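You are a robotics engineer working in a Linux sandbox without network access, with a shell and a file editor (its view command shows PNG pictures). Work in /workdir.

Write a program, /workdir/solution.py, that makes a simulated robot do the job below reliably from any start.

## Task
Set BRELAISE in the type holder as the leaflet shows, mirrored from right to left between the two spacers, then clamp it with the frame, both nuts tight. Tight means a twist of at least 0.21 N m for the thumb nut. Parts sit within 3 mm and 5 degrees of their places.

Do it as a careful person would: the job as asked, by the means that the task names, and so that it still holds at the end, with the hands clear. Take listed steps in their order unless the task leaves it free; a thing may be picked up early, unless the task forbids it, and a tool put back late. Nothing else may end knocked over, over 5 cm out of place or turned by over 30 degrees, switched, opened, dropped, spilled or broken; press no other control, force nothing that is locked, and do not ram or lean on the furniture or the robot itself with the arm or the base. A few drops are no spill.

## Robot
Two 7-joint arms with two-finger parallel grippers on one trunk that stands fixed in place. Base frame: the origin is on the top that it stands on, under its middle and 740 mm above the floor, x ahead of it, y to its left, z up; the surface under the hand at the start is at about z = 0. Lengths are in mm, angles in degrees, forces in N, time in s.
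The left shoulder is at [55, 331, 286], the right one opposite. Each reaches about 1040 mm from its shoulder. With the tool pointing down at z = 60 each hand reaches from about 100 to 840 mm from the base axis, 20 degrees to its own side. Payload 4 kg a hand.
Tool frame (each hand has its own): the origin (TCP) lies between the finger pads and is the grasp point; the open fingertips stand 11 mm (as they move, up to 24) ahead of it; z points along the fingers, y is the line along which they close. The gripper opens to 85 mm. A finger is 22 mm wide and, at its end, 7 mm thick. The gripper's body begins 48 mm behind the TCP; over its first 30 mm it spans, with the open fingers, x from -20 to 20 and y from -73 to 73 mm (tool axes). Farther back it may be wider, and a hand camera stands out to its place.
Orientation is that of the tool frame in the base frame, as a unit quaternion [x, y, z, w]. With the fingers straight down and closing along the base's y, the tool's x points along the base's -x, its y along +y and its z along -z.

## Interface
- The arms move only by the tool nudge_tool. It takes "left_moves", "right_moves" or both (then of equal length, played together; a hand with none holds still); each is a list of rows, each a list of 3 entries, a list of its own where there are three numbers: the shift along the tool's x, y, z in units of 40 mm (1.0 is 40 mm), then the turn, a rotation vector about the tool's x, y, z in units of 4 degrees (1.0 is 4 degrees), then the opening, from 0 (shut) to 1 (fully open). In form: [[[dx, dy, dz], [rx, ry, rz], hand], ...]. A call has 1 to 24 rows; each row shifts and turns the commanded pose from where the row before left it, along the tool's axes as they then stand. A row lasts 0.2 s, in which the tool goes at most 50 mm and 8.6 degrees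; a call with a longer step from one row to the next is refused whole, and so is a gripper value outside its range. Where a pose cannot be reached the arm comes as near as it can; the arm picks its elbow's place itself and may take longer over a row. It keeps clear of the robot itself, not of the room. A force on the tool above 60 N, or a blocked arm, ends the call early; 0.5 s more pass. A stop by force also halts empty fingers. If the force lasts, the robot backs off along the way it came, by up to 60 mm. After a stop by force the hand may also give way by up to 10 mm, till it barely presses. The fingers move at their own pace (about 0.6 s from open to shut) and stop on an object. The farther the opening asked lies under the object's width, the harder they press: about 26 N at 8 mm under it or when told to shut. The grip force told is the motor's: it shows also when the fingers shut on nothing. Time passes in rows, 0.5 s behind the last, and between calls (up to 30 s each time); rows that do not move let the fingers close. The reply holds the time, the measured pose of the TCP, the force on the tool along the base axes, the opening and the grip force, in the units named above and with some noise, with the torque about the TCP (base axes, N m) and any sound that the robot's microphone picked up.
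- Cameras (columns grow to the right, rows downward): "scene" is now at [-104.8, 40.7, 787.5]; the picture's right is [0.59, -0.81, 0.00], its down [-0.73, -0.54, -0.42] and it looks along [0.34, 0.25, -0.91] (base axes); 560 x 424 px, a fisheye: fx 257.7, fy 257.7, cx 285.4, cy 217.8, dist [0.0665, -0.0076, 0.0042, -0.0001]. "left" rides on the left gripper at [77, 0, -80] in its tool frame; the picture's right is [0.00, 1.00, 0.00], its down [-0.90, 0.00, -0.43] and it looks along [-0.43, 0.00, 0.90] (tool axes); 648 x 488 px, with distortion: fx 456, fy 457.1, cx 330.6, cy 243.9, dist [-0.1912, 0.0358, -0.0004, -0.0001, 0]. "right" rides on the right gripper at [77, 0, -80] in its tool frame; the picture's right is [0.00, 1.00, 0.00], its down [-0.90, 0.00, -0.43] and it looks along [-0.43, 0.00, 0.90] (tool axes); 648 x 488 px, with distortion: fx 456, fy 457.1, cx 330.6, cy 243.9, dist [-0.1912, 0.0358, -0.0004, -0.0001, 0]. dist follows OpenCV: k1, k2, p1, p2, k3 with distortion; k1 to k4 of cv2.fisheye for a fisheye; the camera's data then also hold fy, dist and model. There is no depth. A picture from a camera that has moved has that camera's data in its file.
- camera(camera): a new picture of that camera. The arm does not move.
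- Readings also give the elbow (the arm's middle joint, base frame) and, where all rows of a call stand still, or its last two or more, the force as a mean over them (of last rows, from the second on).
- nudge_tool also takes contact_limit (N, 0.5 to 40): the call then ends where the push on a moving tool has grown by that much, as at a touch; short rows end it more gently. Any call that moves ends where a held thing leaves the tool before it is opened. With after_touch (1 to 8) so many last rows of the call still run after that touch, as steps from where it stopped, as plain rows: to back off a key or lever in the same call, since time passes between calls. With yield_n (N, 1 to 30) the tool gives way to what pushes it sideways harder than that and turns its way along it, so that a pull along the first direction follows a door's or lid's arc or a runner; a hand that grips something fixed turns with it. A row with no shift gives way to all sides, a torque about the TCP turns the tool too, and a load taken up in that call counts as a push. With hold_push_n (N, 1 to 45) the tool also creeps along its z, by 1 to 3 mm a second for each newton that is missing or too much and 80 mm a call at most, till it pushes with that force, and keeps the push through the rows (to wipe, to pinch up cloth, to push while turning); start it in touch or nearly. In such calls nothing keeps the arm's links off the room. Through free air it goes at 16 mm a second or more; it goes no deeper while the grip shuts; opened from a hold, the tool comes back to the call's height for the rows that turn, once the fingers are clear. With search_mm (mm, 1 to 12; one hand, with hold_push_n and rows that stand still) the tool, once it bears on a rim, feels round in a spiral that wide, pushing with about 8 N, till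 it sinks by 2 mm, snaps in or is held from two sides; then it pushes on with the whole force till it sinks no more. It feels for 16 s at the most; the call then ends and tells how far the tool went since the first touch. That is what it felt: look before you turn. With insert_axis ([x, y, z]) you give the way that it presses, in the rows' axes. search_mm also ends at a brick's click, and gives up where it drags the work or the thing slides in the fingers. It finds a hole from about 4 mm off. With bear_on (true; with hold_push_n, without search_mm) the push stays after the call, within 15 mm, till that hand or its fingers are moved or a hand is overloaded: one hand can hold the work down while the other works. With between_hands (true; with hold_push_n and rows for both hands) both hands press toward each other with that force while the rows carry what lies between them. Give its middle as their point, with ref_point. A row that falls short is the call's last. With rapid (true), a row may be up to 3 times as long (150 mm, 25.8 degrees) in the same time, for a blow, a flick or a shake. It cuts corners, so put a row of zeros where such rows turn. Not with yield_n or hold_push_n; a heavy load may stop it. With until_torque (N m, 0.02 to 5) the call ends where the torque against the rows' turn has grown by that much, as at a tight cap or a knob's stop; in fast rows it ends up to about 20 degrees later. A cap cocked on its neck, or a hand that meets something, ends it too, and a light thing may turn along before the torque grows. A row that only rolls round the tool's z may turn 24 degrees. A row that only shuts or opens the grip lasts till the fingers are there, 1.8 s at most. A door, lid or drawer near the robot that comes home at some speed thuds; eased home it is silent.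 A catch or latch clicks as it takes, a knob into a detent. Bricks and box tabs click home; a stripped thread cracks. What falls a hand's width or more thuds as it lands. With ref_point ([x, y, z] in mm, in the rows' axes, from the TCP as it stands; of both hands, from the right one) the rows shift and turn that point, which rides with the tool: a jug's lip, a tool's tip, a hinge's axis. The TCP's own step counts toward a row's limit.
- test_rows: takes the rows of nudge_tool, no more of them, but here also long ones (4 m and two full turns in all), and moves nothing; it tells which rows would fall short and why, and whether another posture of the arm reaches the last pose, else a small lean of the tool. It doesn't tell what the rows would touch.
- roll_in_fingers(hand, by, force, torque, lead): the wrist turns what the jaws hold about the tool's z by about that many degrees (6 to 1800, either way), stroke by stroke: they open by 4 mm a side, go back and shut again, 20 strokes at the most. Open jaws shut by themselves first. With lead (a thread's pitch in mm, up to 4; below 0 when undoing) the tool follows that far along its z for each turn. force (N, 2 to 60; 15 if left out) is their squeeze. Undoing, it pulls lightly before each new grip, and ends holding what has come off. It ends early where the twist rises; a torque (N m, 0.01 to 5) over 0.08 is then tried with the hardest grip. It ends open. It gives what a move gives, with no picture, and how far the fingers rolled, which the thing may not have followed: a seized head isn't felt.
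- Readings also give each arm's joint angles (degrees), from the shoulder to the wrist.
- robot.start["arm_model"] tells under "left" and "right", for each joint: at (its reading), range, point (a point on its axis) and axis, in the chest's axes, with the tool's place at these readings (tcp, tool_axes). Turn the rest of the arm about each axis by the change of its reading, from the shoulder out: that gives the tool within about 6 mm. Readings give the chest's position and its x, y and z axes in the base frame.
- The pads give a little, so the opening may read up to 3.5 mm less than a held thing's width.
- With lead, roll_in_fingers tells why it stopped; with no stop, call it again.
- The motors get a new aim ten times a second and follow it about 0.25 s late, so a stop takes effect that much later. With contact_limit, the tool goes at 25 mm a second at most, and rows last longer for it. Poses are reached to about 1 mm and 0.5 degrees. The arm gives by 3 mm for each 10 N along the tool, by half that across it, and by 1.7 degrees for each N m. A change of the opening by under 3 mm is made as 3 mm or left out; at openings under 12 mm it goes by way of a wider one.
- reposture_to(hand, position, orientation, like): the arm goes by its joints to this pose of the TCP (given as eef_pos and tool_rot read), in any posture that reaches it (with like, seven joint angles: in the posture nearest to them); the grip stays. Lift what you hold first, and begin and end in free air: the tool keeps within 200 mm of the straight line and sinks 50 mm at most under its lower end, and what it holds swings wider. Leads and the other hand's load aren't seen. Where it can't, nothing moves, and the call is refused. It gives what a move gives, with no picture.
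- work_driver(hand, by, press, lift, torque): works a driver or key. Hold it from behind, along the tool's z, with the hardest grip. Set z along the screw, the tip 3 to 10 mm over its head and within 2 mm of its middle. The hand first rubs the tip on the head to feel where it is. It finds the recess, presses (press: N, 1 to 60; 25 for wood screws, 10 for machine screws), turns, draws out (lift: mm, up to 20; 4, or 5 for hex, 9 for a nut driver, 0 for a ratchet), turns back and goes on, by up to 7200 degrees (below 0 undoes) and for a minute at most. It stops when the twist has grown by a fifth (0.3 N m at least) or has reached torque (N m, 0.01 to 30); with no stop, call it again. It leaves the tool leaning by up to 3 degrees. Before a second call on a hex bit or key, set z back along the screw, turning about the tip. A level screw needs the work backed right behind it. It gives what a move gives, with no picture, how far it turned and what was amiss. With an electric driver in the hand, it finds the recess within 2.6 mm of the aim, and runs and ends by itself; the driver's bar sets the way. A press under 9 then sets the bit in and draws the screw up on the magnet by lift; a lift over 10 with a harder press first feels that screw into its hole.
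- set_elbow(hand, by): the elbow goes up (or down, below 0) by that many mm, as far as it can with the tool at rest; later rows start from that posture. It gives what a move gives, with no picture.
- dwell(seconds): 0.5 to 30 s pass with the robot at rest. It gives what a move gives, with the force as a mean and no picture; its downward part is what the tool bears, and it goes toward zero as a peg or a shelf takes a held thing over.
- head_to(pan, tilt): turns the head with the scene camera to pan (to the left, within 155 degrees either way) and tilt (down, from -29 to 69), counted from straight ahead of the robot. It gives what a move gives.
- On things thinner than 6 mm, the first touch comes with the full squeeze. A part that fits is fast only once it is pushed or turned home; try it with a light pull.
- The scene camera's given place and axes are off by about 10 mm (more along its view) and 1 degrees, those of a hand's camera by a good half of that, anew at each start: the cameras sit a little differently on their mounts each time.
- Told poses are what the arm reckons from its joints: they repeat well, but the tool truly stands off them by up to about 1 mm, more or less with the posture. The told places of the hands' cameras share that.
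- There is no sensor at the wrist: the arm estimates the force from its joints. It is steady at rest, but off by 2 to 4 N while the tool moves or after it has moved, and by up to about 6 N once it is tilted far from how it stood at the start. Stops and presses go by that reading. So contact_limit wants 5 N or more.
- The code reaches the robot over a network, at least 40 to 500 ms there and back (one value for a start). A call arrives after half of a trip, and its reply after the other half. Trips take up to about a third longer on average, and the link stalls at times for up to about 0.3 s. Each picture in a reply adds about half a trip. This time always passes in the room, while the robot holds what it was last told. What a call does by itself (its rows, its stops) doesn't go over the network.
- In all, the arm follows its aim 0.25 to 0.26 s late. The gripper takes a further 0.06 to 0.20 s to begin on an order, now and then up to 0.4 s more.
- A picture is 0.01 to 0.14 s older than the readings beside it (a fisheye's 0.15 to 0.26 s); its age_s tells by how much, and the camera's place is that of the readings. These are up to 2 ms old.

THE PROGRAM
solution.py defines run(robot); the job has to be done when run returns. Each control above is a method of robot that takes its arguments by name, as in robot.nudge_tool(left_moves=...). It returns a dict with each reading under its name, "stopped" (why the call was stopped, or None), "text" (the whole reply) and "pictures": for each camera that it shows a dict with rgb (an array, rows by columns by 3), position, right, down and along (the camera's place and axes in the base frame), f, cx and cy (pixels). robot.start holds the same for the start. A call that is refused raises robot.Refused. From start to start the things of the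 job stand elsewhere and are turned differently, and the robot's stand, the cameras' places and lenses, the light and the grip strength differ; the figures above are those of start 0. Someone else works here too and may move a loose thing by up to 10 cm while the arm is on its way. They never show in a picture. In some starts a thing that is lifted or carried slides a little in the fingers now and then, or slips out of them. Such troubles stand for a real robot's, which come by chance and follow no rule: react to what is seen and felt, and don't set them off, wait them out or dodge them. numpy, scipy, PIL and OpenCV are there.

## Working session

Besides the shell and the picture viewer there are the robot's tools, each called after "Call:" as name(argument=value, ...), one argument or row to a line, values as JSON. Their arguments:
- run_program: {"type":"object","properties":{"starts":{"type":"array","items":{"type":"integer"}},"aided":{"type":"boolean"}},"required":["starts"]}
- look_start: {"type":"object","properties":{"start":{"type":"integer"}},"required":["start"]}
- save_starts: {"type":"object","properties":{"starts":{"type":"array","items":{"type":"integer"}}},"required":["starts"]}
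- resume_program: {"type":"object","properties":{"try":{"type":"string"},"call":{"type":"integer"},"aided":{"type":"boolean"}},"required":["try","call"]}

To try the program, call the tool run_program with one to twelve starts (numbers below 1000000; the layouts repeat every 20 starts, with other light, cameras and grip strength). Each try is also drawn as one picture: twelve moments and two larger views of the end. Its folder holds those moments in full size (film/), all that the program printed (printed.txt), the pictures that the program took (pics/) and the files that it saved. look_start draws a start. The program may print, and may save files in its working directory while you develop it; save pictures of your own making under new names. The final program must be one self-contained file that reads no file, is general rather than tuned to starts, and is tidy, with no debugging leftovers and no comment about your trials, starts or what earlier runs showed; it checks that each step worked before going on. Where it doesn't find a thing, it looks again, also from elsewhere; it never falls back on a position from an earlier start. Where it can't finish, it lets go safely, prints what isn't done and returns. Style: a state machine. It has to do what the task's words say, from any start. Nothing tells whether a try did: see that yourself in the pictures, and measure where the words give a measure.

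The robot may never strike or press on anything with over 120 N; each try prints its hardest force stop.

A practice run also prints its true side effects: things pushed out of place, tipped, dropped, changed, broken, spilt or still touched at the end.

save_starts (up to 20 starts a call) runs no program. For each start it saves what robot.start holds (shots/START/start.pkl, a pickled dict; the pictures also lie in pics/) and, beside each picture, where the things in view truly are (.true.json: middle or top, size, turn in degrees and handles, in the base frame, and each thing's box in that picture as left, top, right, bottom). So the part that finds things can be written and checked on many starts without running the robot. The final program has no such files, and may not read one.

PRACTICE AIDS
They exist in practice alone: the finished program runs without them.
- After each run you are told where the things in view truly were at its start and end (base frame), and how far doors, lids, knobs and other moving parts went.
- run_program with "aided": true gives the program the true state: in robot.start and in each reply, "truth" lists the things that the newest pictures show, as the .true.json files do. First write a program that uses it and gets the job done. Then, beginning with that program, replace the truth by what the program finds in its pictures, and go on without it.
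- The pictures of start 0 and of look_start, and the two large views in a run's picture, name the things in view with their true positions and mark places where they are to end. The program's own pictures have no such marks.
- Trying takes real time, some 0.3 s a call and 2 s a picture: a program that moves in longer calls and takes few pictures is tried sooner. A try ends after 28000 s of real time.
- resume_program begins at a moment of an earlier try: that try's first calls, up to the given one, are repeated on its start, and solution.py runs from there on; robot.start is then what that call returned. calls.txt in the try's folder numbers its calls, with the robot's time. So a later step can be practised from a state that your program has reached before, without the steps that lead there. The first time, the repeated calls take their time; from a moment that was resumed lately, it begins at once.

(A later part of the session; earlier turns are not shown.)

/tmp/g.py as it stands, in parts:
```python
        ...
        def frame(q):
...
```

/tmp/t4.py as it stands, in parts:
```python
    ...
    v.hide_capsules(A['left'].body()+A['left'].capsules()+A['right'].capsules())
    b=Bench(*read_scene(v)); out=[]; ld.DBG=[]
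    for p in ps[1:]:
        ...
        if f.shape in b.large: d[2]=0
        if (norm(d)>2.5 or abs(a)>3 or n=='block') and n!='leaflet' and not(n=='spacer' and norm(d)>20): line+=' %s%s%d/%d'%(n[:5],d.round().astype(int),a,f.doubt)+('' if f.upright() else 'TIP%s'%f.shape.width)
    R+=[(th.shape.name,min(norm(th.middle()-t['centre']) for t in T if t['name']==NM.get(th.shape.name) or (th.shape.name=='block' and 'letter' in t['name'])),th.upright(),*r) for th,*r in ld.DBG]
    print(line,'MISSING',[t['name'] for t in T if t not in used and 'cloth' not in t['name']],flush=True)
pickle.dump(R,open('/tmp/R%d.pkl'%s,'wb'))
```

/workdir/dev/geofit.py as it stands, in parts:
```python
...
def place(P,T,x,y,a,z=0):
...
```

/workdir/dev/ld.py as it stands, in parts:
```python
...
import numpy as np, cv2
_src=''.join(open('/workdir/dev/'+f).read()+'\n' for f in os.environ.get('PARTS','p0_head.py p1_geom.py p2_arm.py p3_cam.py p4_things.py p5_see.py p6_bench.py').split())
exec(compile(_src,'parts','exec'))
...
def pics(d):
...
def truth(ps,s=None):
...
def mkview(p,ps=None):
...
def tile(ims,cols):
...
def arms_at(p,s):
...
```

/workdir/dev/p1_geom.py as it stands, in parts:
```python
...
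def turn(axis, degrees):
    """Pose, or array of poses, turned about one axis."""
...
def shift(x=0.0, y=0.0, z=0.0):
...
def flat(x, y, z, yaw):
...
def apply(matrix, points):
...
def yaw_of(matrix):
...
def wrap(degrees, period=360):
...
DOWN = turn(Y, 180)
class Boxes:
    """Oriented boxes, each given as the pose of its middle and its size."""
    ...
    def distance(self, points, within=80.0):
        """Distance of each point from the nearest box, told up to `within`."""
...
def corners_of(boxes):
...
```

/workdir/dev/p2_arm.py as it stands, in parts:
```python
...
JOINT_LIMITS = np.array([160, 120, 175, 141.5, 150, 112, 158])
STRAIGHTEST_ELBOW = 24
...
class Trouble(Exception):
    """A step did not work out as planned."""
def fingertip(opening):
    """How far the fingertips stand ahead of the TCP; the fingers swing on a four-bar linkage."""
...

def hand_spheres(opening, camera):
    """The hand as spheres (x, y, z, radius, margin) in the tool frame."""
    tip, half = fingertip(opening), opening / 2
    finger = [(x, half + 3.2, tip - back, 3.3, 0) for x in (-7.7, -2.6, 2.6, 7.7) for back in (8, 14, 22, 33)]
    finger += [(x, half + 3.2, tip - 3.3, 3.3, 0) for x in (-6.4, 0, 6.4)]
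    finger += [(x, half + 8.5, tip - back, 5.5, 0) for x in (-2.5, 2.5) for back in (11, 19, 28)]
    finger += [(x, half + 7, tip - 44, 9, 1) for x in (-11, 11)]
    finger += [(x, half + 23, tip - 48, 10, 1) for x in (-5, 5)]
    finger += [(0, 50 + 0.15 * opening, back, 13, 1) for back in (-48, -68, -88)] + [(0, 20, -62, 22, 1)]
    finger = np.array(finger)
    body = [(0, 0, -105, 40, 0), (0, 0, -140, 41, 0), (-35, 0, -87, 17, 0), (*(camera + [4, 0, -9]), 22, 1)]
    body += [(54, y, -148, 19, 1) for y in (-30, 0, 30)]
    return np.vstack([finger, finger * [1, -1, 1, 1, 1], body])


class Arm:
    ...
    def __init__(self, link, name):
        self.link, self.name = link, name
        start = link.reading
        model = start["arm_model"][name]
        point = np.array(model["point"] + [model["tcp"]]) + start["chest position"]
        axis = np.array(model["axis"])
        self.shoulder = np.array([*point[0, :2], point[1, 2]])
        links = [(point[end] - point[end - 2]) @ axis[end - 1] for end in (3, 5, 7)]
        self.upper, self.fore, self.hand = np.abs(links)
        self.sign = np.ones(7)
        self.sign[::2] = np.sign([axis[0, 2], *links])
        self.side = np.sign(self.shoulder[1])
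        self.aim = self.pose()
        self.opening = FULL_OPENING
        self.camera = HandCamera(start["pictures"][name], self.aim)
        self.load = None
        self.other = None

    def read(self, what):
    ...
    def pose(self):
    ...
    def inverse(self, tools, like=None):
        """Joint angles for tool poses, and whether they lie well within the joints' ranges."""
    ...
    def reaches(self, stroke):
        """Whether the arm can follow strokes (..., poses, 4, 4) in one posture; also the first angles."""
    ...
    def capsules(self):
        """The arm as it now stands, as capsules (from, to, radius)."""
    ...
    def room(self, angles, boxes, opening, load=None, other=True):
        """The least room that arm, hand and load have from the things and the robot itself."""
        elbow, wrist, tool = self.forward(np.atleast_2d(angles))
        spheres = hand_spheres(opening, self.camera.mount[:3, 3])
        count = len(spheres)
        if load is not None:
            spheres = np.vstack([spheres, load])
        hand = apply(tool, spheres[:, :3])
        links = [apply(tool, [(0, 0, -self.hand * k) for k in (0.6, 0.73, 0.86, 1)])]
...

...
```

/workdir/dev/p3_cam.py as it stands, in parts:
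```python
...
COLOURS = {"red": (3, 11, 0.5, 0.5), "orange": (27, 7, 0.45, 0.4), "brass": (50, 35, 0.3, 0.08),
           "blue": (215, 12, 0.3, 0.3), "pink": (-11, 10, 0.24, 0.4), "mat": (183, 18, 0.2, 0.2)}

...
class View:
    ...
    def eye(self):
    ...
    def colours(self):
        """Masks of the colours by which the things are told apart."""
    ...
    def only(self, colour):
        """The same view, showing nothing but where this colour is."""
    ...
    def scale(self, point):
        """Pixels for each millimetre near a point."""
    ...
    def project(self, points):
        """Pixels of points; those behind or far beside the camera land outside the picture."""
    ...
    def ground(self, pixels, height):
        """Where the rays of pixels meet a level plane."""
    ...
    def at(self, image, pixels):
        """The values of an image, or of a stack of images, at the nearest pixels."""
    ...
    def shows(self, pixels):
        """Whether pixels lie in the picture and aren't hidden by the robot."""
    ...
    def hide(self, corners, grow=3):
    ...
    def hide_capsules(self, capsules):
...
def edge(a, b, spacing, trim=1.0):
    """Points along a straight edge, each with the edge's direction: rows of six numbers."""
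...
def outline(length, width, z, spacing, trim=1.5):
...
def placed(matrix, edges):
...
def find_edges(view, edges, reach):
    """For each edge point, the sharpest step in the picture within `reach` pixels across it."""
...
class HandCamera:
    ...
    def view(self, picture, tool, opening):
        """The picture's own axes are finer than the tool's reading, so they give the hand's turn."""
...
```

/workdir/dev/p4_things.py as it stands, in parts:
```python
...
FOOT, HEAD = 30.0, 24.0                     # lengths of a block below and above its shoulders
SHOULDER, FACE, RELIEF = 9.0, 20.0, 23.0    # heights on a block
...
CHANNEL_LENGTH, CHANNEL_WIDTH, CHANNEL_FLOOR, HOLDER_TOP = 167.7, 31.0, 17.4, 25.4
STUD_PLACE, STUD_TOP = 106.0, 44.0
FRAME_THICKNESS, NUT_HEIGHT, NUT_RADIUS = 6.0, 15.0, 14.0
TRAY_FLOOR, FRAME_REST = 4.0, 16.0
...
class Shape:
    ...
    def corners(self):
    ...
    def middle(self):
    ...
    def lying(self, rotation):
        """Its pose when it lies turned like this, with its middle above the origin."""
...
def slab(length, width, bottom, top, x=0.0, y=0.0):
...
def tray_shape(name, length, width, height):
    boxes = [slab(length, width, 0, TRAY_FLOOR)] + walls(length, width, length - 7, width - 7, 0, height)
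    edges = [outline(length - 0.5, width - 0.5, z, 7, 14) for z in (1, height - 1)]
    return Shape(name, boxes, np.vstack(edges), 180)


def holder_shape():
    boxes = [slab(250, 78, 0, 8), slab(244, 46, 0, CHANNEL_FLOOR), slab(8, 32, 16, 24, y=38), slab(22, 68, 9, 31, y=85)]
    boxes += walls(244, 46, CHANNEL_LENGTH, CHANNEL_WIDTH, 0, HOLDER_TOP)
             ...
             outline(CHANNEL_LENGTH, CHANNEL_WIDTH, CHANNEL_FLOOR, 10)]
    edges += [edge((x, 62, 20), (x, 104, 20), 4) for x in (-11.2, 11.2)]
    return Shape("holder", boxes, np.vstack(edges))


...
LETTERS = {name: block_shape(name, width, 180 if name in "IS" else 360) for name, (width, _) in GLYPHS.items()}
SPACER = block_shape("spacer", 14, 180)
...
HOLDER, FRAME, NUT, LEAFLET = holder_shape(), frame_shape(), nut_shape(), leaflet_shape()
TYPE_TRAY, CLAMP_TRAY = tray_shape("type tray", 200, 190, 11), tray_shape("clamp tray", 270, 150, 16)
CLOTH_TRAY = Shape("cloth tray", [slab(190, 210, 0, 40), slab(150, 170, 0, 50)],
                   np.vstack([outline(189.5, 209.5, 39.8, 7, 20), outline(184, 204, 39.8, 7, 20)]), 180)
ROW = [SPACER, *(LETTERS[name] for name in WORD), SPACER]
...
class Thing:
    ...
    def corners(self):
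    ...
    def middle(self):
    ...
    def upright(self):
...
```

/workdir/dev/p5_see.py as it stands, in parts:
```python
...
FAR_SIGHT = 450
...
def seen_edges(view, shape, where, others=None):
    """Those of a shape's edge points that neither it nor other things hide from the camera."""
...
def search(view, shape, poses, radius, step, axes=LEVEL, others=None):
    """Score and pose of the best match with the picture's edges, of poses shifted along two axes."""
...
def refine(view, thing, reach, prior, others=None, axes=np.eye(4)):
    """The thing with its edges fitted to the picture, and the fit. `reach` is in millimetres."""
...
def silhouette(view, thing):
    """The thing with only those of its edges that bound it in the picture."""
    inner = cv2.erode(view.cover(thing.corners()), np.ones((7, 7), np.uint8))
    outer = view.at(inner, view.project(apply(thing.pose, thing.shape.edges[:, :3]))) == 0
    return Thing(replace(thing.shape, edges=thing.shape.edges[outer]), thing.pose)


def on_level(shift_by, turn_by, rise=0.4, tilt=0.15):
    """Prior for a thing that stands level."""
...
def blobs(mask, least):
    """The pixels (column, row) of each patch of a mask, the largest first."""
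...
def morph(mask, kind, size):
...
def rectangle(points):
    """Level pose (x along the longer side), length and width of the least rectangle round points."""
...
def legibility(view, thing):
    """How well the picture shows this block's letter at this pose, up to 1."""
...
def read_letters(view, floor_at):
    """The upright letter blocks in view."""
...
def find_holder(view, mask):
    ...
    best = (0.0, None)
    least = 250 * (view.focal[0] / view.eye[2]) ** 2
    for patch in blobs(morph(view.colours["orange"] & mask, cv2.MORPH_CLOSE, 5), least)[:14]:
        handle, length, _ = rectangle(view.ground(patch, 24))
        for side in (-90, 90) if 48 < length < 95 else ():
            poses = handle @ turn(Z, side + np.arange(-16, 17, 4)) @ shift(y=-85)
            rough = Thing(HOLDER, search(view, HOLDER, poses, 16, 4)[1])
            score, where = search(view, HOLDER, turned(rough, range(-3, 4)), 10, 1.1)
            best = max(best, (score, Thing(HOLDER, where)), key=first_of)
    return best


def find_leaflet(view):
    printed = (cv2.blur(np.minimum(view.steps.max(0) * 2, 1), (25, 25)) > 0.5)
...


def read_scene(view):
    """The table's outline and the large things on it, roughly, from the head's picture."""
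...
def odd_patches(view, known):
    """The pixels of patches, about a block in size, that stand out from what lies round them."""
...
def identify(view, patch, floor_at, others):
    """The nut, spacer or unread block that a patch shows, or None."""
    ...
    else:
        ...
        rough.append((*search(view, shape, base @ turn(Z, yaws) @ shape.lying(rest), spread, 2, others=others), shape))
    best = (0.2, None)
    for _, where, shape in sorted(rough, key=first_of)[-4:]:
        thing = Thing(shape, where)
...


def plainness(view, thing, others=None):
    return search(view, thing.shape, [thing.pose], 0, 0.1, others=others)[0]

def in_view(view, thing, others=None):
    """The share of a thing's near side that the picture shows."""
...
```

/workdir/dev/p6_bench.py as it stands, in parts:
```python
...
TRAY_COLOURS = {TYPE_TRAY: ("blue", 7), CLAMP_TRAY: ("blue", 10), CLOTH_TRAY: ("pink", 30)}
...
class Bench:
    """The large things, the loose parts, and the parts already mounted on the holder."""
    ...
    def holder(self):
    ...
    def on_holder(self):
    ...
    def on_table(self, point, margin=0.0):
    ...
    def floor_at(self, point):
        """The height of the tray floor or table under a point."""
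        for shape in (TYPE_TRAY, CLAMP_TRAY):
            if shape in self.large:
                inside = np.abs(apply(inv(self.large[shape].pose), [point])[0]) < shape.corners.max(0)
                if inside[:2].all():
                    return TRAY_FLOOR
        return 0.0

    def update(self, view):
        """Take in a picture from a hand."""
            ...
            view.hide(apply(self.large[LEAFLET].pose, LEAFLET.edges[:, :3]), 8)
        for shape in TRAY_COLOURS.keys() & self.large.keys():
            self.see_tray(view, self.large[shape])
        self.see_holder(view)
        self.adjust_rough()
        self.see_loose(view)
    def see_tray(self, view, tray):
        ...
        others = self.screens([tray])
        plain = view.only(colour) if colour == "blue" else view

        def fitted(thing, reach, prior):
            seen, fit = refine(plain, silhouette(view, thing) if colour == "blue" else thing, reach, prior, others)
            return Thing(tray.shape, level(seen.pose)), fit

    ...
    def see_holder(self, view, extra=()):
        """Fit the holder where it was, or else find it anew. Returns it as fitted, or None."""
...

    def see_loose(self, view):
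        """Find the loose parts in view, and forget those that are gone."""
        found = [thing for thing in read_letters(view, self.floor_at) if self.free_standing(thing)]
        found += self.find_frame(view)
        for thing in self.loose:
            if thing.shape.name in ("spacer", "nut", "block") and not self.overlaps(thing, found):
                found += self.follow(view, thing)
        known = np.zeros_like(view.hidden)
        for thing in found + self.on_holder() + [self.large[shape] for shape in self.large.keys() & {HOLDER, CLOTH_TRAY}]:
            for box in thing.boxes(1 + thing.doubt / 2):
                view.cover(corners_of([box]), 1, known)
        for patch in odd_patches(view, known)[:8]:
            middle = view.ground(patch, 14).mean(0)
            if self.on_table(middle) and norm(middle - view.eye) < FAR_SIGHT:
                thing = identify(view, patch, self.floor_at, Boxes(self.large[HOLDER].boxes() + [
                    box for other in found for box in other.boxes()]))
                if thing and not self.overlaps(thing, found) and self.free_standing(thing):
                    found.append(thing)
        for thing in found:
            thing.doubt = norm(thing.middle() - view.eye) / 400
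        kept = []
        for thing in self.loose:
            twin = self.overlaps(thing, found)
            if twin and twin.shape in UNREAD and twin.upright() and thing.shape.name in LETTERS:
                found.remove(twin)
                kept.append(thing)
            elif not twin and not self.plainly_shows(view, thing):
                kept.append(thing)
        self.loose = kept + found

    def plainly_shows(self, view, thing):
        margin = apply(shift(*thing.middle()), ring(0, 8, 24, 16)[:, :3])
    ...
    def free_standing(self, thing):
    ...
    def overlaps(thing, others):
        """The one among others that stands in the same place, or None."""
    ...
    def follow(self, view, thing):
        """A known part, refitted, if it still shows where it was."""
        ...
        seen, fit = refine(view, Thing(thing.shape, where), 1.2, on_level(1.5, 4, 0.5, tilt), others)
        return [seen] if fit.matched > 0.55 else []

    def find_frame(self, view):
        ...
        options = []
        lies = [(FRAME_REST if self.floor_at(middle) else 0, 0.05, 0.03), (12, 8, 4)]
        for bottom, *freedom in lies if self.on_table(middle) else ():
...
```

View /tmp/a.png

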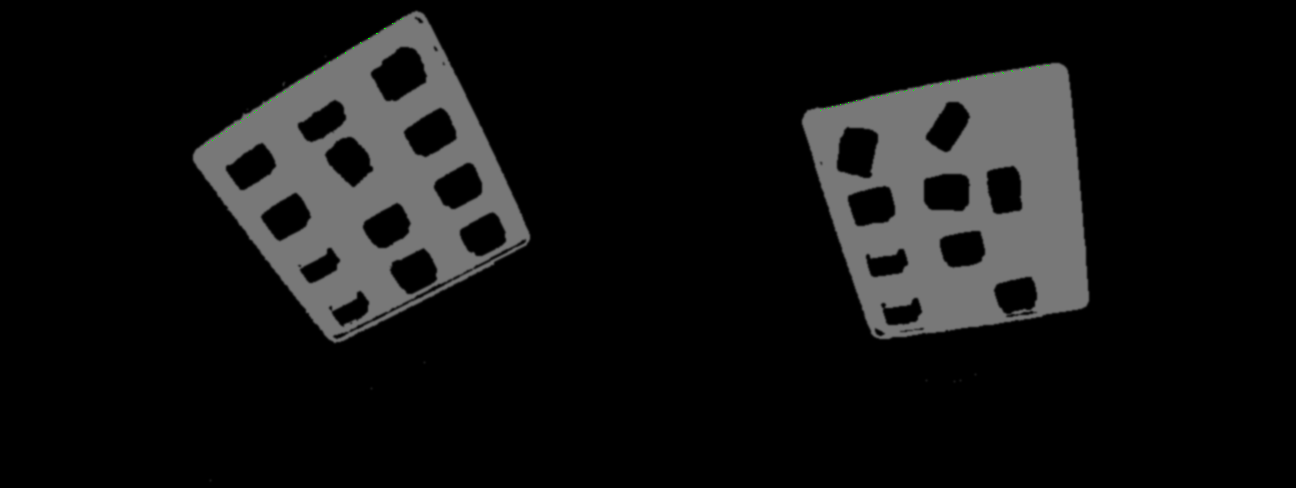

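```bash
cd /workdir/dev; python - <<'EOF'
s=open('p4_things.py').read()
s=s.replace("[outline(length - 0.5, width - 0.5, z, 7, 14) for z in (1, height - 1)]","[outline(length, width, z, 7, 14) for z in (1, height - 0.3)]")
open('p4_things.py','w').write(s)
s=open('p3_cam.py').read()
s=s.replace('"blue": (215, 12, 0.3, 0.3)','"blue": (215, 13, 0.3, 0.12)')
open('p3_cam.py','w').write(s)
s=open('p5_see.py').read()
a=s.index("    for patch in blobs(morph(view.colours[\"orange\"]"); b=s.index("def find_leaflet")
s=s[:a]+'''    for patch in blobs(morph(view.colours["orange"] & mask, cv2.MORPH_CLOSE, 5), least)[:14]:
        handle, length, _ = rectangle(view.ground(patch, HANDLE_HEIGHT))
        for side in (-90, 90) if abs(length - 68) < 5 + 4 / view.scale(handle[:3, 3]) else ():
            poses = handle @ turn(Z, side + np.arange(-15, 15.1, 0.75)) @ shift(y=-HANDLE_PLACE)
            score, where = search(view, HOLDER, poses, 3.5, 1.1)
            best = max(best, (score, Thing(HOLDER, where)), key=first_of)
    return best


'''+s[b:]
a=s.index("    best = (0.2, None)\n    for _, where, shape in sorted(rough"); b=s.index("def plainness")
s=s[:a]+'''    best = (0.24, None)
    for _, where, shape in sorted(rough, key=first_of)[-5:]:
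        thing = Thing(shape, where)
        thing, fit = refine(view, thing, 2, on_level(2, 8, 1, 0.3 if thing.upright() else 3), others)
        cover = view.cover(thing.corners(), 1)
        fills = view.at(cover, patch).sum() / cover.sum()
        if fit.matched > 0.55 and fills > 0.38 and clear_of_borders(view, thing) and enclosed(view, thing, others):
            best = max(best, (plainness(view, thing, others) + 0.04 * thing.upright(), thing), key=first_of)
    return best[1]


def clear_of_borders(view, thing):
    return not (view.cover(thing.corners(), 2) & view.hidden).any()


def enclosed(view, thing, others):
    """Whether the picture shows edges on every side of a thing."""
    edges = placed(thing.pose, seen_edges(view, silhouette(view, thing).shape, thing.pose, others))
    pixels, _, step = find_edges(view, edges, 1.5)
    sector = (np.arctan2(*(pixels - view.project(thing.middle())).T) * 3 / np.pi % 6).astype(int)
    return len(edges) > 10 and all((step[sector == k] > 4).mean() > 0.3 for k in range(6) if (sector == k).sum() > 2)


'''+s[b:]
s=s.replace("    inner = cv2.erode(view.cover(thing.corners()), np.ones((7, 7), np.uint8))\n    outer = view.at(inner, view.project(apply(thing.pose, thing.shape.edges[:, :3]))) == 0",
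"    points = apply(thing.pose, thing.shape.edges[:, :3])\n    outer = view.at(cv2.erode(view.cover(points), np.ones((5, 5), np.uint8)), view.project(points)) == 0")
open('p5_see.py','w').write(s)
s=open('p4_things.py').read()
s=s.replace("STUD_PLACE, STUD_TOP = 106.0, 44.0","STUD_PLACE, STUD_TOP = 106.0, 44.0\nHANDLE_PLACE, HANDLE_HEIGHT = 85.5, 20.0")
s=s.replace("slab(22, 68, 9, 31, y=85)","slab(22, 68, 9, 31, y=HANDLE_PLACE)").replace("edge((x, 62, 20), (x, 104, 20), 4)","edge((x, 62, HANDLE_HEIGHT), (x, 104, HANDLE_HEIGHT), 4)")
open('p4_things.py','w').write(s)
s=open('t4.py').read()
s=s.replace("; ld.DBG=[]","").replace("and not(n=='spacer' and norm(d)>20)","")
import re
s='\n'.join(l for l in s.split('\n') if not l.startswith('    R+=') and not l.startswith('pickle.dump(R'))
open('t4.py','w').write(s)
EOF
cat > /tmp/t6.py <<'EOF'
from ld import *
A=[];b=[];Ln=[]
for s in range(20):
    ps=pics(s); T={t['name']:t for t in truth(ps,s)}; t=T['type holder']; H=Thing(HOLDER,flat(*t['centre'][:2],0,t['yaw'])@shift(y=-40))
    for p in ps[1:]:
        v=mkview(p,ps)
        if not v.shows(v.project(apply(H.pose,[(x,y,20) for x in (-16,16) for y in (45,125)]))).all() or in_view(v,H)<.6: continue
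        g,fit=refine(v,H,1.5,on_level(.7,.4))
        c=v.project(apply(H.pose,[(0,85,20)]))[0]
        pa=min(blobs(morph(v.colours['orange'],cv2.MORPH_CLOSE,5),200),key=lambda q:norm(q.mean(0)-c))
        r,l,w=rectangle(v.ground(pa,20)); m=(inv(g.pose)@r); e=apply(inv(g.pose),[v.eye])[0]; d=(e-[0,85,20])
        Ln.append([m[0,3],m[1,3],wrap(yaw_of(m)-90,180),l,w,d[0]/d[2],d[1]/d[2]])
Ln=np.array(Ln); print(len(Ln),Ln.mean(0),Ln.std(0),Ln.min(0),Ln.max(0)); print(np.polyfit(Ln[:,5],Ln[:,0],1),np.polyfit(Ln[:,6],Ln[:,1],1))
EOF
python - < /tmp/t6.py; S='range(0,10)' python - < t4.py > /tmp/o1 2>&1 & S='range(10,20)' python - < t4.py > /tmp/o2 2>&1; wait; cat /tmp/o1 /tmp/o2 | sed 's/cloth tray?//'
```

```text
49 [-0.57 85.24  0.29 66.67 23.54 -0.29 -0.11] [0.87 0.26 2.05 1.05 1.95 0.53 0.18] [-2.32 84.68 -4.11 64.18 21.03 -1.32 -0.56] [ 1.94 85.84  8.9  69.16 29.94  1.6   0.19]
[ 1.09 -0.26] [-0.68 85.16]
0 2.1s space[ 24 135  -3]9/0TIP14 block[0 0 0]-55/0TIP17 MISSING []
1 2.5s  clamp[2 5 0]0/1 space[-2  0 -2]0/0 MISSING ['thumb nut', 'foil type leaflet']
2 2.0s  clamp[0 3 0]0/12 MISSING []
3 2.8s cloth[-8  6  0]-4/12 space[ 31 146  -3]-1/0TIP14 space[ 52 131   1]0/0TIP14 block[-2  0  2]1/0TIP17 MISSING []
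4 2.5s  block[1 0 0]-65/0TIP12.5 space[ 0  1 -2]1/0 block[-2 -1  1]0/0TIP17 MISSING []
5 2.2s  clamp[ 2 11  0]0/1 space[ 40 151   1]-1/0TIP14 MISSING []
6 2.2s  space[ 94 150  -3]0/0TIP14 MISSING []
7 1.9s  clamp[ 3 10  0]0/1 space[141 -33   2]-6/0TIP14 MISSING ['letter a block']
8 2.2s cloth[-11   6   0]-2/12 MISSING []
9 2.6s  clamp[1 4 0]0/1 MISSING []
10 2.2s  space[ 75 143  -3]47/0TIP14 space[ 38 143  -3]46/0TIP14 MISSING []
11 2.2s cloth[ 4 16  0]0/12 clamp[-6 -3  0]-2/12 MISSING []
12 2.1s cloth[-1 29  0]-8/12 MISSING []
13 2.2s cloth[-9 10  0]-4/12 space[ 13 147  -4]-2/0TIP14 MISSING []
14 2.8s  MISSING []
15 1.7s cloth[-15   4   0]0/12 clamp[ 1 12  0]0/1 MISSING []
16 2.2s  clamp[ 3 10  0]0/1 block[17  4  2]0/0TIP17 MISSING []
17 2.2s  clamp[1 3 0]0/1 MISSING []
18 2.2s  MISSING []
19 2.4s cloth[-9  9  0]4/12 space[ 33 149   1]0/0TIP14 MISSING []
```

```bash
cd /workdir/dev; python - <<'EOF'
s=open('p5_see.py').read()
s=s.replace("abs(length - 68) < 5 + 4","abs(length - 67) < 3 + 4")
open('p5_see.py','w').write(s)
s=open('p6_bench.py').read()
s=s.replace('''        for shape in TRAY_COLOURS.keys() & self.large.keys():
            self.see_tray(view, self.large[shape])
        self.see_holder(view)
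''','''        self.see_holder(view, held)
        for shape in TRAY_COLOURS:
            if shape in self.large:
                self.see_tray(view, self.large[shape])
''').replace("def update(self, view):","def update(self, view, held=()):")
s=s.replace('''        plain = view.only(colour) if colour == "blue" else view
''','''        plain = view
        if colour == "blue":
            plain = view.only(colour)
            plain.hide(apply(self.holder.pose, corners_of(HOLDER.boxes[:2])))
''')
s=s.replace('''        """The height of the tray floor or table under a point."""
        for shape in (TYPE_TRAY, CLAMP_TRAY):
            if shape in self.large:
                inside = np.abs(apply(inv(self.large[shape].pose), [point])[0]) < shape.corners.max(0)
                if inside[:2].all():
                    return TRAY_FLOOR
        return 0.0
''','''        """The height of what a part would stand on at a point."""
        floors = [(HOLDER, CHANNEL_LENGTH, CHANNEL_WIDTH, CHANNEL_FLOOR), (HOLDER, 244, 46, HOLDER_TOP),
                  (HOLDER, 250, 78, 8), (TYPE_TRAY, 200, 190, TRAY_FLOOR), (CLAMP_TRAY, 270, 150, TRAY_FLOOR)]
        for shape, length, width, height in floors:
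            if shape in self.large:
                x, y, _ = np.abs(apply(inv(self.large[shape].pose), [point])[0])
                if x < length / 2 and y < width / 2:
                    return height
        return 0.0
''')
a=s.index("    def see_loose"); b=s.index("    def plainly_shows")
s=s[:a]+'''    def see_loose(self, view):
        """Find the loose parts in view, and forget those that are gone."""
        found = [thing for thing in read_letters(view, self.floor_at) if self.free_standing(thing)]
        found += self.find_frame(view)
        for thing in self.loose:
            if thing.shape is not FRAME and not self.overlaps(thing, found):
                found += self.follow(view, thing)
        unseen = [thing for thing in self.loose
                  if not self.overlaps(thing, found) and not self.plainly_shows(view, thing)]
        solid = found + unseen + self.on_holder() + [self.holder]
        known = np.zeros_like(view.hidden)
        for thing in solid + [self.large[shape] for shape in self.large if shape is CLOTH_TRAY]:
            for box in thing.boxes(1 + thing.doubt / 2):
                view.cover(corners_of([box]), 1, known)
        screens = Boxes([box for thing in solid for box in thing.boxes()])
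        for patch in odd_patches(view, known)[:8]:
            middle = view.ground(patch, 14).mean(0)
            if self.on_table(middle) and norm(middle - view.eye) < FAR_SIGHT:
                thing = identify(view, patch, self.floor_at, screens)
                if thing and not self.overlaps(thing, found + unseen) and self.free_standing(thing):
                    found.append(thing)
        for thing in found:
            thing.doubt = norm(thing.middle() - view.eye) / 400
        self.loose = found + unseen
        for shape in (SPACER, NUT):
            alike = sorted((thing for thing in self.loose if thing.shape is shape), key=lambda thing: not thing.upright())
            for surplus in alike[max(2 - sum(part.shape is shape for part in self.mounted), 0):]:
                if not surplus.upright():
                    self.loose.remove(surplus)

'''+s[b:]
s=s.replace('''        return [seen] if fit.matched > 0.55 else []
''','''        if thing.shape.name in LETTERS and thing.upright():
            return [seen] if legibility(view, seen) > 0.8 else []
        return [seen] if fit.matched > 0.55 and enclosed(view, seen, others) else []
''')
s=s.replace("lies = [(FRAME_REST if self.floor_at(middle) else 0,","lies = [(FRAME_REST if self.floor_at(middle) == TRAY_FLOOR else 0,")
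open('p6_bench.py','w').write(s)

s=open('p2_arm.py').read()
s=s.replace('''def hand_spheres(opening, camera):
    """The hand as spheres (x, y, z, radius, margin) in the tool frame."""
''','''@lru_cache(256)
def hand_spheres(opening):
    """The hand as spheres (x, y, z, radius, margin) in the tool frame."""
''')
s=s.replace("    finger += [(x, half + 8.5,","    finger += [(x, half + y, tip - back, 1, 0) for x in (-10, 10) for y in (1, 5.5) for back in (4.5, 9, 15)]\n    finger += [(x, half + 8.5,")
s=s.replace("(*(camera + [4, 0, -9]), 22, 1)]","(81, 0, -89, 22, 4)]").replace("hand_spheres(opening, self.camera.mount[:3, 3])","hand_spheres(round(opening, 1))")
s=s.replace("        self.load = None\n","        self.load = None\n        self.parked = False\n")
open('p2_arm.py','w').write(s)
EOF
cat > p7_plan.py <<'EOF'
# ---------------------------------------------------------------------------------------------
# Planning: how to take a part, and where to put it
# ---------------------------------------------------------------------------------------------

HOVER = 55.0            # the hand looks from this far back before it takes a part
CARRY_HEIGHT = 56.0     # of a carried part's underside
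STEEPEST_TILT = 63
PAD_OUTLINE = np.array([(side * (5.95 + 5.05 * np.sin(a)), 0, 5.05 * np.cos(a) - 5.05)
                        for side in (-1, 1) for a in np.linspace(0, np.pi / 2, 6)]
                       + [(side * 11, 0, -back) for side in (-1, 1) for back in range(7, 37)])


@dataclass(frozen=True, eq=False)
class Grasp:
    tool: np.ndarray    # the tool's pose on the part
    width: float
    cost: float


@dataclass
class Move:
    arm: Arm
    part: Thing
    grasp: Grasp
    opening: float
    mounts: bool        # the part goes straight to its place on the holder

    def tool(self):
        return self.part.pose @ self.grasp.tool


def tip_grasp(tip, width, cost):
    """A grasp from the pose of the point between the fingertips."""
    return Grasp(tip @ shift(z=-fingertip(width)), width, cost)


def tilt_of(tools):
    return np.degrees(np.arccos(np.clip(-tools[..., 2, 2], -1, 1)))


@lru_cache(None)
def mounting_grasps(shape):
    """Grasps with which a part can be put in its place on the holder."""
    if shape is NUT:
        return [tip_grasp(flat(0, 0, 6.5, 0) @ DOWN, 2 * NUT_RADIUS, 0)]
    grasps = []
    for side, tilt in product((0, 180), (0, -8, 8, -16, 16, -24, 24, -32, 32)):
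        lean = turn(Z, side) @ turn(Y, tilt) @ DOWN
        pad = apply(lean, PAD_OUTLINE)
        if shape is FRAME:
            for offset, depth in product((20, 32, 44), (4, 1, -1.3)):
                tip = turn(Z, side) @ shift(-offset, 0, -depth - pad[:, 2].min()) @ turn(Y, tilt) @ DOWN
                grasps.append(tip_grasp(tip, 50, 0.4 * offset + 3 * (4 - depth)))
        elif abs(tilt) < 25:
            rise = SHOULDER + 1.7 - pad[:, 2].min()
            flush = shape.width / 2 - 0.6 - pad[pad[:, 2] + rise < FACE + 2, 0].max()
            grasps.append(tip_grasp(shift(flush, 0, rise) @ lean, HEAD, abs(tilt)))
    return grasps


@lru_cache(None)
def relay_grasps(shape):
    """Grasps with which a part can be lifted, however it lies."""
    if shape is NUT:
        return [tip_grasp(flat(0, 0, 8, spin) @ turn(Y, tilt) @ DOWN @ shift(z=depth), 2 * NUT_RADIUS, 12 - 2 * depth)
                for spin, tilt, depth in product(range(0, 360, 15), range(-50, 51, 10), (5, 2, 0))]
    if shape is FRAME:
        return [tip_grasp(turn(Z, side) @ shift(offset, 0, 3) @ turn(Y, tilt) @ DOWN @ shift(z=depth), 50,
                          0.3 * abs(offset) + 12 - 4 * depth)
                for side, offset, tilt, depth in product((0, 180), range(-45, 46, 15), range(-40, 41, 10), (1.8, 0, -1.5))]
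    grasps = []
    cells = np.array(list(product(np.arange(-15.5, 16), [0], np.arange(-15.5, 16))))
    for across in (np.eye(4), turn(Z, 90), turn(X, 90)):
        axes = shift(*shape.middle) @ across
        low, high = np.full(len(cells), np.inf), np.full(len(cells), -np.inf)
        for box in shape.boxes:
            corners = apply(inv(axes), corners_of([box]))
            inside = ((cells > corners.min(0)) & (cells < corners.max(0)))[:, ::2].all(1)
            low[inside] = np.minimum(low[inside], corners[:, 1].min())
            high[inside] = np.maximum(high[inside], corners[:, 1].max())
        face, low, high = cells[high > low], low[high > low], high[high > low]
        for angle, offset, depth in product(range(0, 360, 9), (0, -3.5, 3.5, -7, 7), np.arange(-5, 10, 2)):
            tip = turn(Y, angle) @ shift(offset, 0, depth)
            x, _, z = apply(inv(tip), face).T
            outside = np.hypot(np.maximum(np.abs(x) - 5.95, 0), np.maximum(z + 5.05, 0)) - 5.05
            if not (outside < 0).any():
                continue
            least, most = low[outside < 1.5].min(), high[outside < 1.5].max()
            area = min(((outside < 0) & (low == least)).sum(), ((outside < 0) & (high == most)).sum())
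            if area >= 45:
                tip = axes @ shift(y=(least + most) / 2) @ tip
                grasps += [tip_grasp(tip @ turn(Z, side), most - least, 2200 / area + abs(offset)) for side in (0, 180)]
    return grasps


def alike_poses(shape):
    """The turns under which a part looks the same, as far as they give different grasps."""
    return turn(Z, np.arange(0, 360, max(shape.period, 15)))


def load_spheres(shape, in_hand, margin=3.0):
    points = np.vstack([shape.corners, shape.edges[::3, :3]])
    return np.c_[apply(in_hand, points), np.tile([0.0, margin], (len(points), 1))]


def raised(tool, part):
    """The tool, lifted so that a part that it holds at this pose is at the height for carrying."""
    return shift(z=max(CARRY_HEIGHT - part.corners()[:, 2].min(), 22)) @ tool


def strain(angles):
    """A cost for postures near the ends of the joints' ranges."""
    near = np.maximum(np.abs(angles) - (JOINT_LIMITS - [20, 15, 20, 8, 30, 12, 25]), 0).sum(-1)
    return near + np.maximum(STRAIGHTEST_ELBOW + 12 - angles[..., 3], 0) + np.maximum(25 - np.abs(angles[..., 5]), 0)


class Planner:
    """Chooses arm, grasp and place from what the bench knows."""

    def __init__(self, bench, arms):
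        self.bench, self.arms = bench, arms
        self.failed = []    # (arm, tool pose) of tries that went wrong

    @staticmethod
    def strokes(tools):
        """At the part, backed off along the fingers, and lifted."""
        return np.stack([tools, tools @ shift(z=-HOVER), shift(z=HOVER) @ tools], -3)

    def effort(self, arm, tools):
        """A cost for working at these poses; infinite where the arm can't."""
        fits, angles = arm.reaches(self.strokes(tools))
        cost = 0.6 * tilt_of(tools) + strain(angles)
        for other, tool in self.failed:
            if other is arm:
                near = norm(tools[..., :3, 3] - tool[:3, 3], axis=-1) < 15
                cost = cost + 40 * (near & (norm(tools[..., :3, :3] - tool[:3, :3], axis=(-1, -2)) < 0.4))
        level = np.abs(tools[..., 2, 1]) < 0.42
        return np.where(fits & level & (tilt_of(tools) <= STEEPEST_TILT), cost, np.inf)

    def clearance(self, arm, tool, width, opening, boxes):
        """The least room of the open hand on its way to a pose, and of the closed hand there."""
        stroke = np.array([tool @ shift(z=-back) for back in (0, 5, 12, 22, 36, HOVER)] + [shift(z=HOVER) @ tool])
        angles = arm.inverse(stroke, arm.inverse(tool)[0])[0]
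        room = arm.room(angles[:1], boxes, width - 2, other=False)
        return min(room, arm.room(angles, boxes, opening, other=False)) if room > 0 else room

    def opening_for(self, arm, tool, width, boxes, narrow):
        for spare in (6, 4) if narrow else (13, 9):
            if self.clearance(arm, tool, width, width + spare, boxes) > (0.05 if narrow else 0.7):
                return width + spare
        return None

    def mounting_effort(self, arm, grasp, place):
        """A cost for mounting a part held like this; infinite if it can't be done."""
        boxes = self.bench.boxes(but=[self.bench.holder], extra=[Thing(HOLDER, self.bench.holder.pose)])
        if place.shape is NUT:
            return self.rolling(arm, place.pose, grasp, boxes)[0]
        tool = place.pose @ grasp.tool
        cost = self.effort(arm, tool)
        if np.isfinite(cost) and self.clearance(arm, shift(-0.5 * place.pose[0, 0], -0.5 * place.pose[1, 0]) @ tool,
                                                grasp.width + 1, grasp.width + 8, boxes) > 0:
            return cost
        return np.inf

    def rolling(self, arm, stud, grasp, boxes):
        """The cost of turning a nut with this arm, and the hand's best pose for it."""
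        spins = np.arange(0, 360, 15)
        tools = stud @ turn(Z, spins) @ grasp.tool
        cost = self.effort(arm, tools)
        angles = arm.inverse(tools)[0]
        free = np.array([np.isfinite(c) and arm.room(a, boxes, grasp.width + 9, other=False) > 0
                         for c, a in zip(cost, angles)])
        steps = np.arange(-ROLL_REACH, ROLL_REACH + 1, 15) // 15
        cost = np.where(np.all([np.roll(free, k) for k in steps], 0), cost + 0.1 * np.abs(angles[:, 6]), np.inf)
        return cost.min(), tools[cost.argmin()]

    def mountings(self, place):
        """(cost, arm, grasp) for each way in which the part can be mounted."""
        ways = [(self.mounting_effort(arm, grasp, place) + grasp.cost, arm, grasp)
                for arm in self.arms for grasp in mounting_grasps(place.shape)]
        return [way for way in ways if np.isfinite(way[0])]

    def direct(self, part, ways, busy):
        """Options (cost, arm, grasp) that take the part straight to its place, the best first."""
        options = []
        for cost, arm, grasp in ways if part.upright() else ():
            tools = alike_poses(part.shape) @ grasp.tool
            efforts = self.effort(arm, part.pose @ tools) + cost + 15 * (arm is not busy)
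            options += [(effort, arm, Grasp(tool, grasp.width, 0)) for effort, tool in zip(efforts, tools)]
        return sorted((option for option in options if np.isfinite(option[0])), key=first_of)

    def move(self, part, place, busy):
        """The next move for a part: to its place if one grasp will do, else to a clear spot."""
        boxes = self.bench.boxes(but=[part])
        ways = self.mountings(place)
        if not ways:
            raise Trouble(f"no hand can bring the {name_of(place.shape)} to its place")
        direct = self.direct(part, ways, busy) if part.shape is place.shape else []
        for narrow in (False, True):
            for _, arm, grasp in direct:
                opening = self.opening_for(arm, part.pose @ grasp.tool, grasp.width, boxes, narrow)
                if opening:
                    return Move(arm, part, grasp, opening, True)
            for rest in self.rests(part):
                for _, arm, grasp in self.relays(part, rest, busy)[:900]:
                    opening = self.opening_for(arm, part.pose @ grasp.tool, grasp.width, boxes, narrow)
                    if opening and self.stage(arm, part, grasp, ways):
                        return Move(arm, part, grasp, opening, False)
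        raise Trouble(f"no hand can take the {name_of(part.shape)} where it lies")

    @staticmethod
    def rests(part):
        """The ways to set a part down, the most useful first."""
        if part.upright():
            return [np.eye(4)]
        sides = [turn(Y, 90), turn(Y, -90)]
        same = min(sides + [turn(X, 98), turn(X, -98), turn(X, 180)], key=lambda rest: norm(rest[2, :3] - part.pose[2, :3]))
        return [np.eye(4)] + sides * int(part.pose[2, 2] < -0.7) + [same]

    @staticmethod
    def lands(shape, rest, tools):
        """Whether a part can be set down like this with the fingertips above the table."""
        tools = shape.lying(rest) @ tools
        return (tilt_of(tools) <= STEEPEST_TILT) & (np.abs(tools[..., 2, 1]) < 0.2)

    def relays(self, part, rest, busy):
        grasps = relay_grasps(part.shape)
        tools, own = np.array([grasp.tool for grasp in grasps]), np.array([grasp.cost for grasp in grasps])
        tips = tools @ np.array([shift(z=fingertip(grasp.width)) for grasp in grasps])
        landed = part.shape.lying(rest) @ tips
        lowest = np.minimum(*(apply(where, PAD_OUTLINE[:12])[..., 2].min(-1) for where in (landed, part.pose @ tips)))
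        usable = np.flatnonzero(self.lands(part.shape, rest, tools) & (lowest > 1.1))
        options = []
        for arm in self.arms if len(usable) else ():
            cost = self.effort(arm, part.pose @ tools[usable]) + own[usable] + 0.3 * tilt_of(landed[usable])
            cost += 15 * (arm is not busy) + 6 * np.maximum(3 - lowest[usable], 0)
            options += [(c, arm, grasps[k]) for c, k in zip(cost, usable) if np.isfinite(c)]
        return sorted(options, key=first_of)

    def spots(self, room, near, but=()):
        """Well spaced points of bare table with this much room, those near the given points first."""
        points = np.array([(x, y, 20.0) for x, y in product(range(220, 600, 20), range(-500, 600, 20))
                           if self.bench.on_table((x, y), 90)])
        points = points[self.bench.boxes(but).distance(points, room + 1) > room]
        chosen = []
        for point in points[np.argsort(cdist(points[:, :2], np.array(near)[:, :2]).sum(1))]:
            if all(norm(point - other) > 55 for other in chosen):
                chosen.append(point)
        return chosen

    def stage(self, arm, part, grasp, ways):
        """Where to set down a part that is held with this grasp, or None."""
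        boxes = self.bench.boxes(but=[part])
        spots = self.spots(75, [part.middle(), self.bench.holder.middle()], [part])[:14]
        here = arm.inverse(part.pose @ grasp.tool)[0]
        for rest in self.rests(part):
            if not (spots and self.lands(part.shape, rest, grasp.tool)):
                continue
            goals = np.array([flat(x, y, 0, yaw) for x, y, _ in spots for yaw in range(0, 360, 15)]) @ part.shape.lying(rest)
            tools = goals @ grasp.tool
            cost = self.effort(arm, tools) + 0.08 * np.abs(arm.inverse(tools)[0] - here).sum(1)
            cost += 1.5 * np.repeat(np.arange(len(spots)), 24)
            if rest[2, 2] > 0.9 and ways:
                onward = [self.effort(other, goals[:, None] @ alike_poses(part.shape) @ way.tool).min(1) + extra
                          for extra, other, way in sorted(ways, key=first_of)[:6]]
                cost += np.minimum(np.min(onward, 0), 150)
            for k in np.argsort(cost)[:12]:
                body = apply(goals[k], load_spheres(part.shape, np.eye(4))[:, :3])
                if (np.isfinite(cost[k]) and boxes.distance(body).min() > 25
                        and self.clearance(arm, tools[k], grasp.width, grasp.width + 12, boxes) > 0):
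                    return Thing(part.shape, goals[k])
        return None


def name_of(shape):
    return f"letter {shape.name}" if shape.name in LETTERS else shape.name


ROLL_REACH = 60


def place_of(step, mounted):
    """The pose on the holder of the part for this step: the row from right to left, the frame, the nuts."""
    if step < len(ROW):
        right = mounted[-1].pose[0, 3] - mounted[-1].shape.width / 2 if mounted else CHANNEL_LENGTH / 2
        return Thing(ROW[step], shift(right - ROW[step].width / 2, 0, CHANNEL_FLOOR))
    if step == len(ROW):
        return Thing(FRAME, shift(z=CHANNEL_FLOOR + SHOULDER))
    side = 1 if step == len(ROW) + 1 else -1
    return Thing(NUT, shift(side * STUD_PLACE, 0, CHANNEL_FLOOR + SHOULDER + FRAME_THICKNESS))


EOF
sed -i "s/p6_bench.py'/p6_bench.py p7_plan.py'/" ld.py
cat > t7.py <<'EOF'
from ld import *
import time
NM={'foil type leaflet':LEAFLET,'type holder':HOLDER,'face cloth tray':CLOTH_TRAY,'brass type tray':TYPE_TRAY,'type clamp tray':CLAMP_TRAY,'clamp frame':FRAME,'thumb nut':NUT,'blank spacer':SPACER}
def world(s):
    ps=pics(s); T=truth(ps,s); v=mkview(ps[0]); A=arms_at(ps[0],s)
    v.hide_capsules(A['left'].body()+A['left'].capsules()+A['right'].capsules()); b=Bench(*read_scene(v))
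    for t in T:
        sh=NM.get(t['name']) or (LETTERS[t['name'][7].upper()] if 'letter' in t['name'] else None)
        if not sh: continue
        M=flat(*t['centre'][:2],t['foot_top_z'][0],t['yaw'])
        if sh is HOLDER: M=M@shift(y=-40)
        if sh in b.large: b.large[sh]=Thing(sh,M,0 if sh is HOLDER else 12 if sh is LEAFLET else 1); continue
        if t['tilt']>45:
            bb=Bench(b.table,b.large.values()); bb.large=dict(b.large)
            for p in ps[3:]:
                if p['cam']=='left': w=mkview(p,ps); a=arms_at(p,s)['left']; w.hide_capsules(a.body()); bb.see_loose(w)
            M=min(bb.loose,key=lambda q:norm(q.middle()-t['centre'])).pose; M=shift(*t['centre'][:2],0)@sh.lying(pose(M[:3,:3],(0,0,0)))
        b.loose.append(Thing(sh,M,0.4))
    return b,A
if __name__=='__main__':
  for s in eval(os.environ.get('S','range(20)')):
    b,A=world(s); pl=Planner(b,list(A.values())); busy=A['left']; line='%2d '%s; t0=time.time()
    for step in range(13):
        pc=place_of(step,b.mounted); place=Thing(pc.shape,b.holder.pose@pc.pose)
        part=[t for t in b.loose if t.shape is pc.shape][0]; line+=' '+pc.shape.name[:2]+':'
        try:
            for k in range(5):
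                m=pl.move(part,place,busy); busy=m.arm
                line+=m.arm.name[0].upper() if m.mounts else m.arm.name[0]
                tl=tilt_of(m.tool())
                if tl>1: line+='%d'%round(tl)
                if m.opening-m.grasp.width<8: line+='!'
                if m.mounts: break
                part.pose=pl.stage(m.arm,part,m.grasp,pl.mountings(place)).pose
        except Trouble as e: line+='FAIL(%s)'%str(e)[12:17]
        b.loose.remove(part); b.mounted.append(pc)
    print(line,'%.0fs'%(time.time()-t0),flush=True)
EOF
S='range(0,10)' python - < t7.py > /tmp/o1 2>&1 & S='range(10,20)' python - < t7.py > /tmp/o2 2>&1; wait; cat /tmp/o1 /tmp/o2
```

```text
 0  sp:L24 B:L16 R:l34l45R E:l9R L:l36R A:lR I:l9R S:l9R E:R16 sp:R16 fr:R8 nu:R nu:R 5s
 1  sp:L B:L8 R:L E:L L:L A:L I:L S:rL E:L sp:L fr:R16 nu:r10L nu:R 2s
 2  sp:L B:L8 R:L E:L L:L A:L I:L S:L16 E:L sp:L fr:R16 nu:r20L nu:r10R 2s
 3  sp:R24 B:R R:R E:L L:R A:R8 I:R8 S:rR E:R sp:R fr:L nu:L nu:lR 3s
 4  sp:L8 B:L R:L E:L L:FAIL(take ) A:l27L I:L16 S:R E:R sp:R fr:R24 nu:L nu:l20L 6s
 5  sp:L B:L R:L E:L L:lL A:L I:L S:L8 E:L sp:L fr:R16 nu:r10L nu:R 2s
 6  sp:L B:L R:L8 E:L24 L:l18L A:L I:rL S:L16 E:L sp:L fr:R16 nu:r20L nu:r10R 2s
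 7  sp:L8 B:L R:L E:L L:L A:L I:R S:R E:R sp:R fr:R16 nu:r10L nu:R 2s
 8  sp:R B:R R:R E:R L:R A:R I:R8 S:R8 E:L sp:L8 fr:L8 nu:L nu:l10L 2s
 9  sp:L8 B:R16 R:L E:L8 L:L A:L I:L S:R E:R sp:R fr:R16 nu:FAIL(take ) nu:R 4s
10  sp:L B:L R:L E:L L:l9L A:L I:FAIL(take ) S:L E:L sp:L fr:R16 nu:r20L nu:r10R 7s
11  sp:R16 B:R R:R E:R L:R A:R8 I:R S:r9R E:R sp:R fr:L nu:L nu:lR 3s
12  sp:rR B:L16 R:R E:R8 L:R16 A:L8 I:L8 S:l18L E:R sp:rR fr:R16 nu:R nu:L 3s
13  sp:R B:R R:R E:R L:L24 A:l9L I:R S:rR E:R8 sp:R fr:L nu:L nu:L 2s
14  sp:L B:L R:L E:L L:L A:L I:L8 S:L16 E:L sp:L fr:R16 nu:r10L nu:r10R 2s
15  sp:R B:R R:R E:R L:R A:rR I:R S:R E:R sp:R fr:L nu:L nu:L 4s
16  sp:L B:L16 R:L E:L L:FAIL(take ) A:L I:l18L S:R8 E:R sp:R fr:R16 nu:r10L nu:R 10s
17  sp:L B:L R:L E:R L:L8 A:L8 I:L S:L16 E:L sp:L fr:L16 nu:L nu:l20L 4s
18  sp:L8 B:L R:L E:L L:L8 A:L8 I:rR S:L24 E:L sp:R fr:R24 nu:L nu:l20L 2s
19  sp:R B:R R:R E:R L:R A:R8 I:R S:rR E:R sp:R fr:L nu:l20L nu:lR 3s
```

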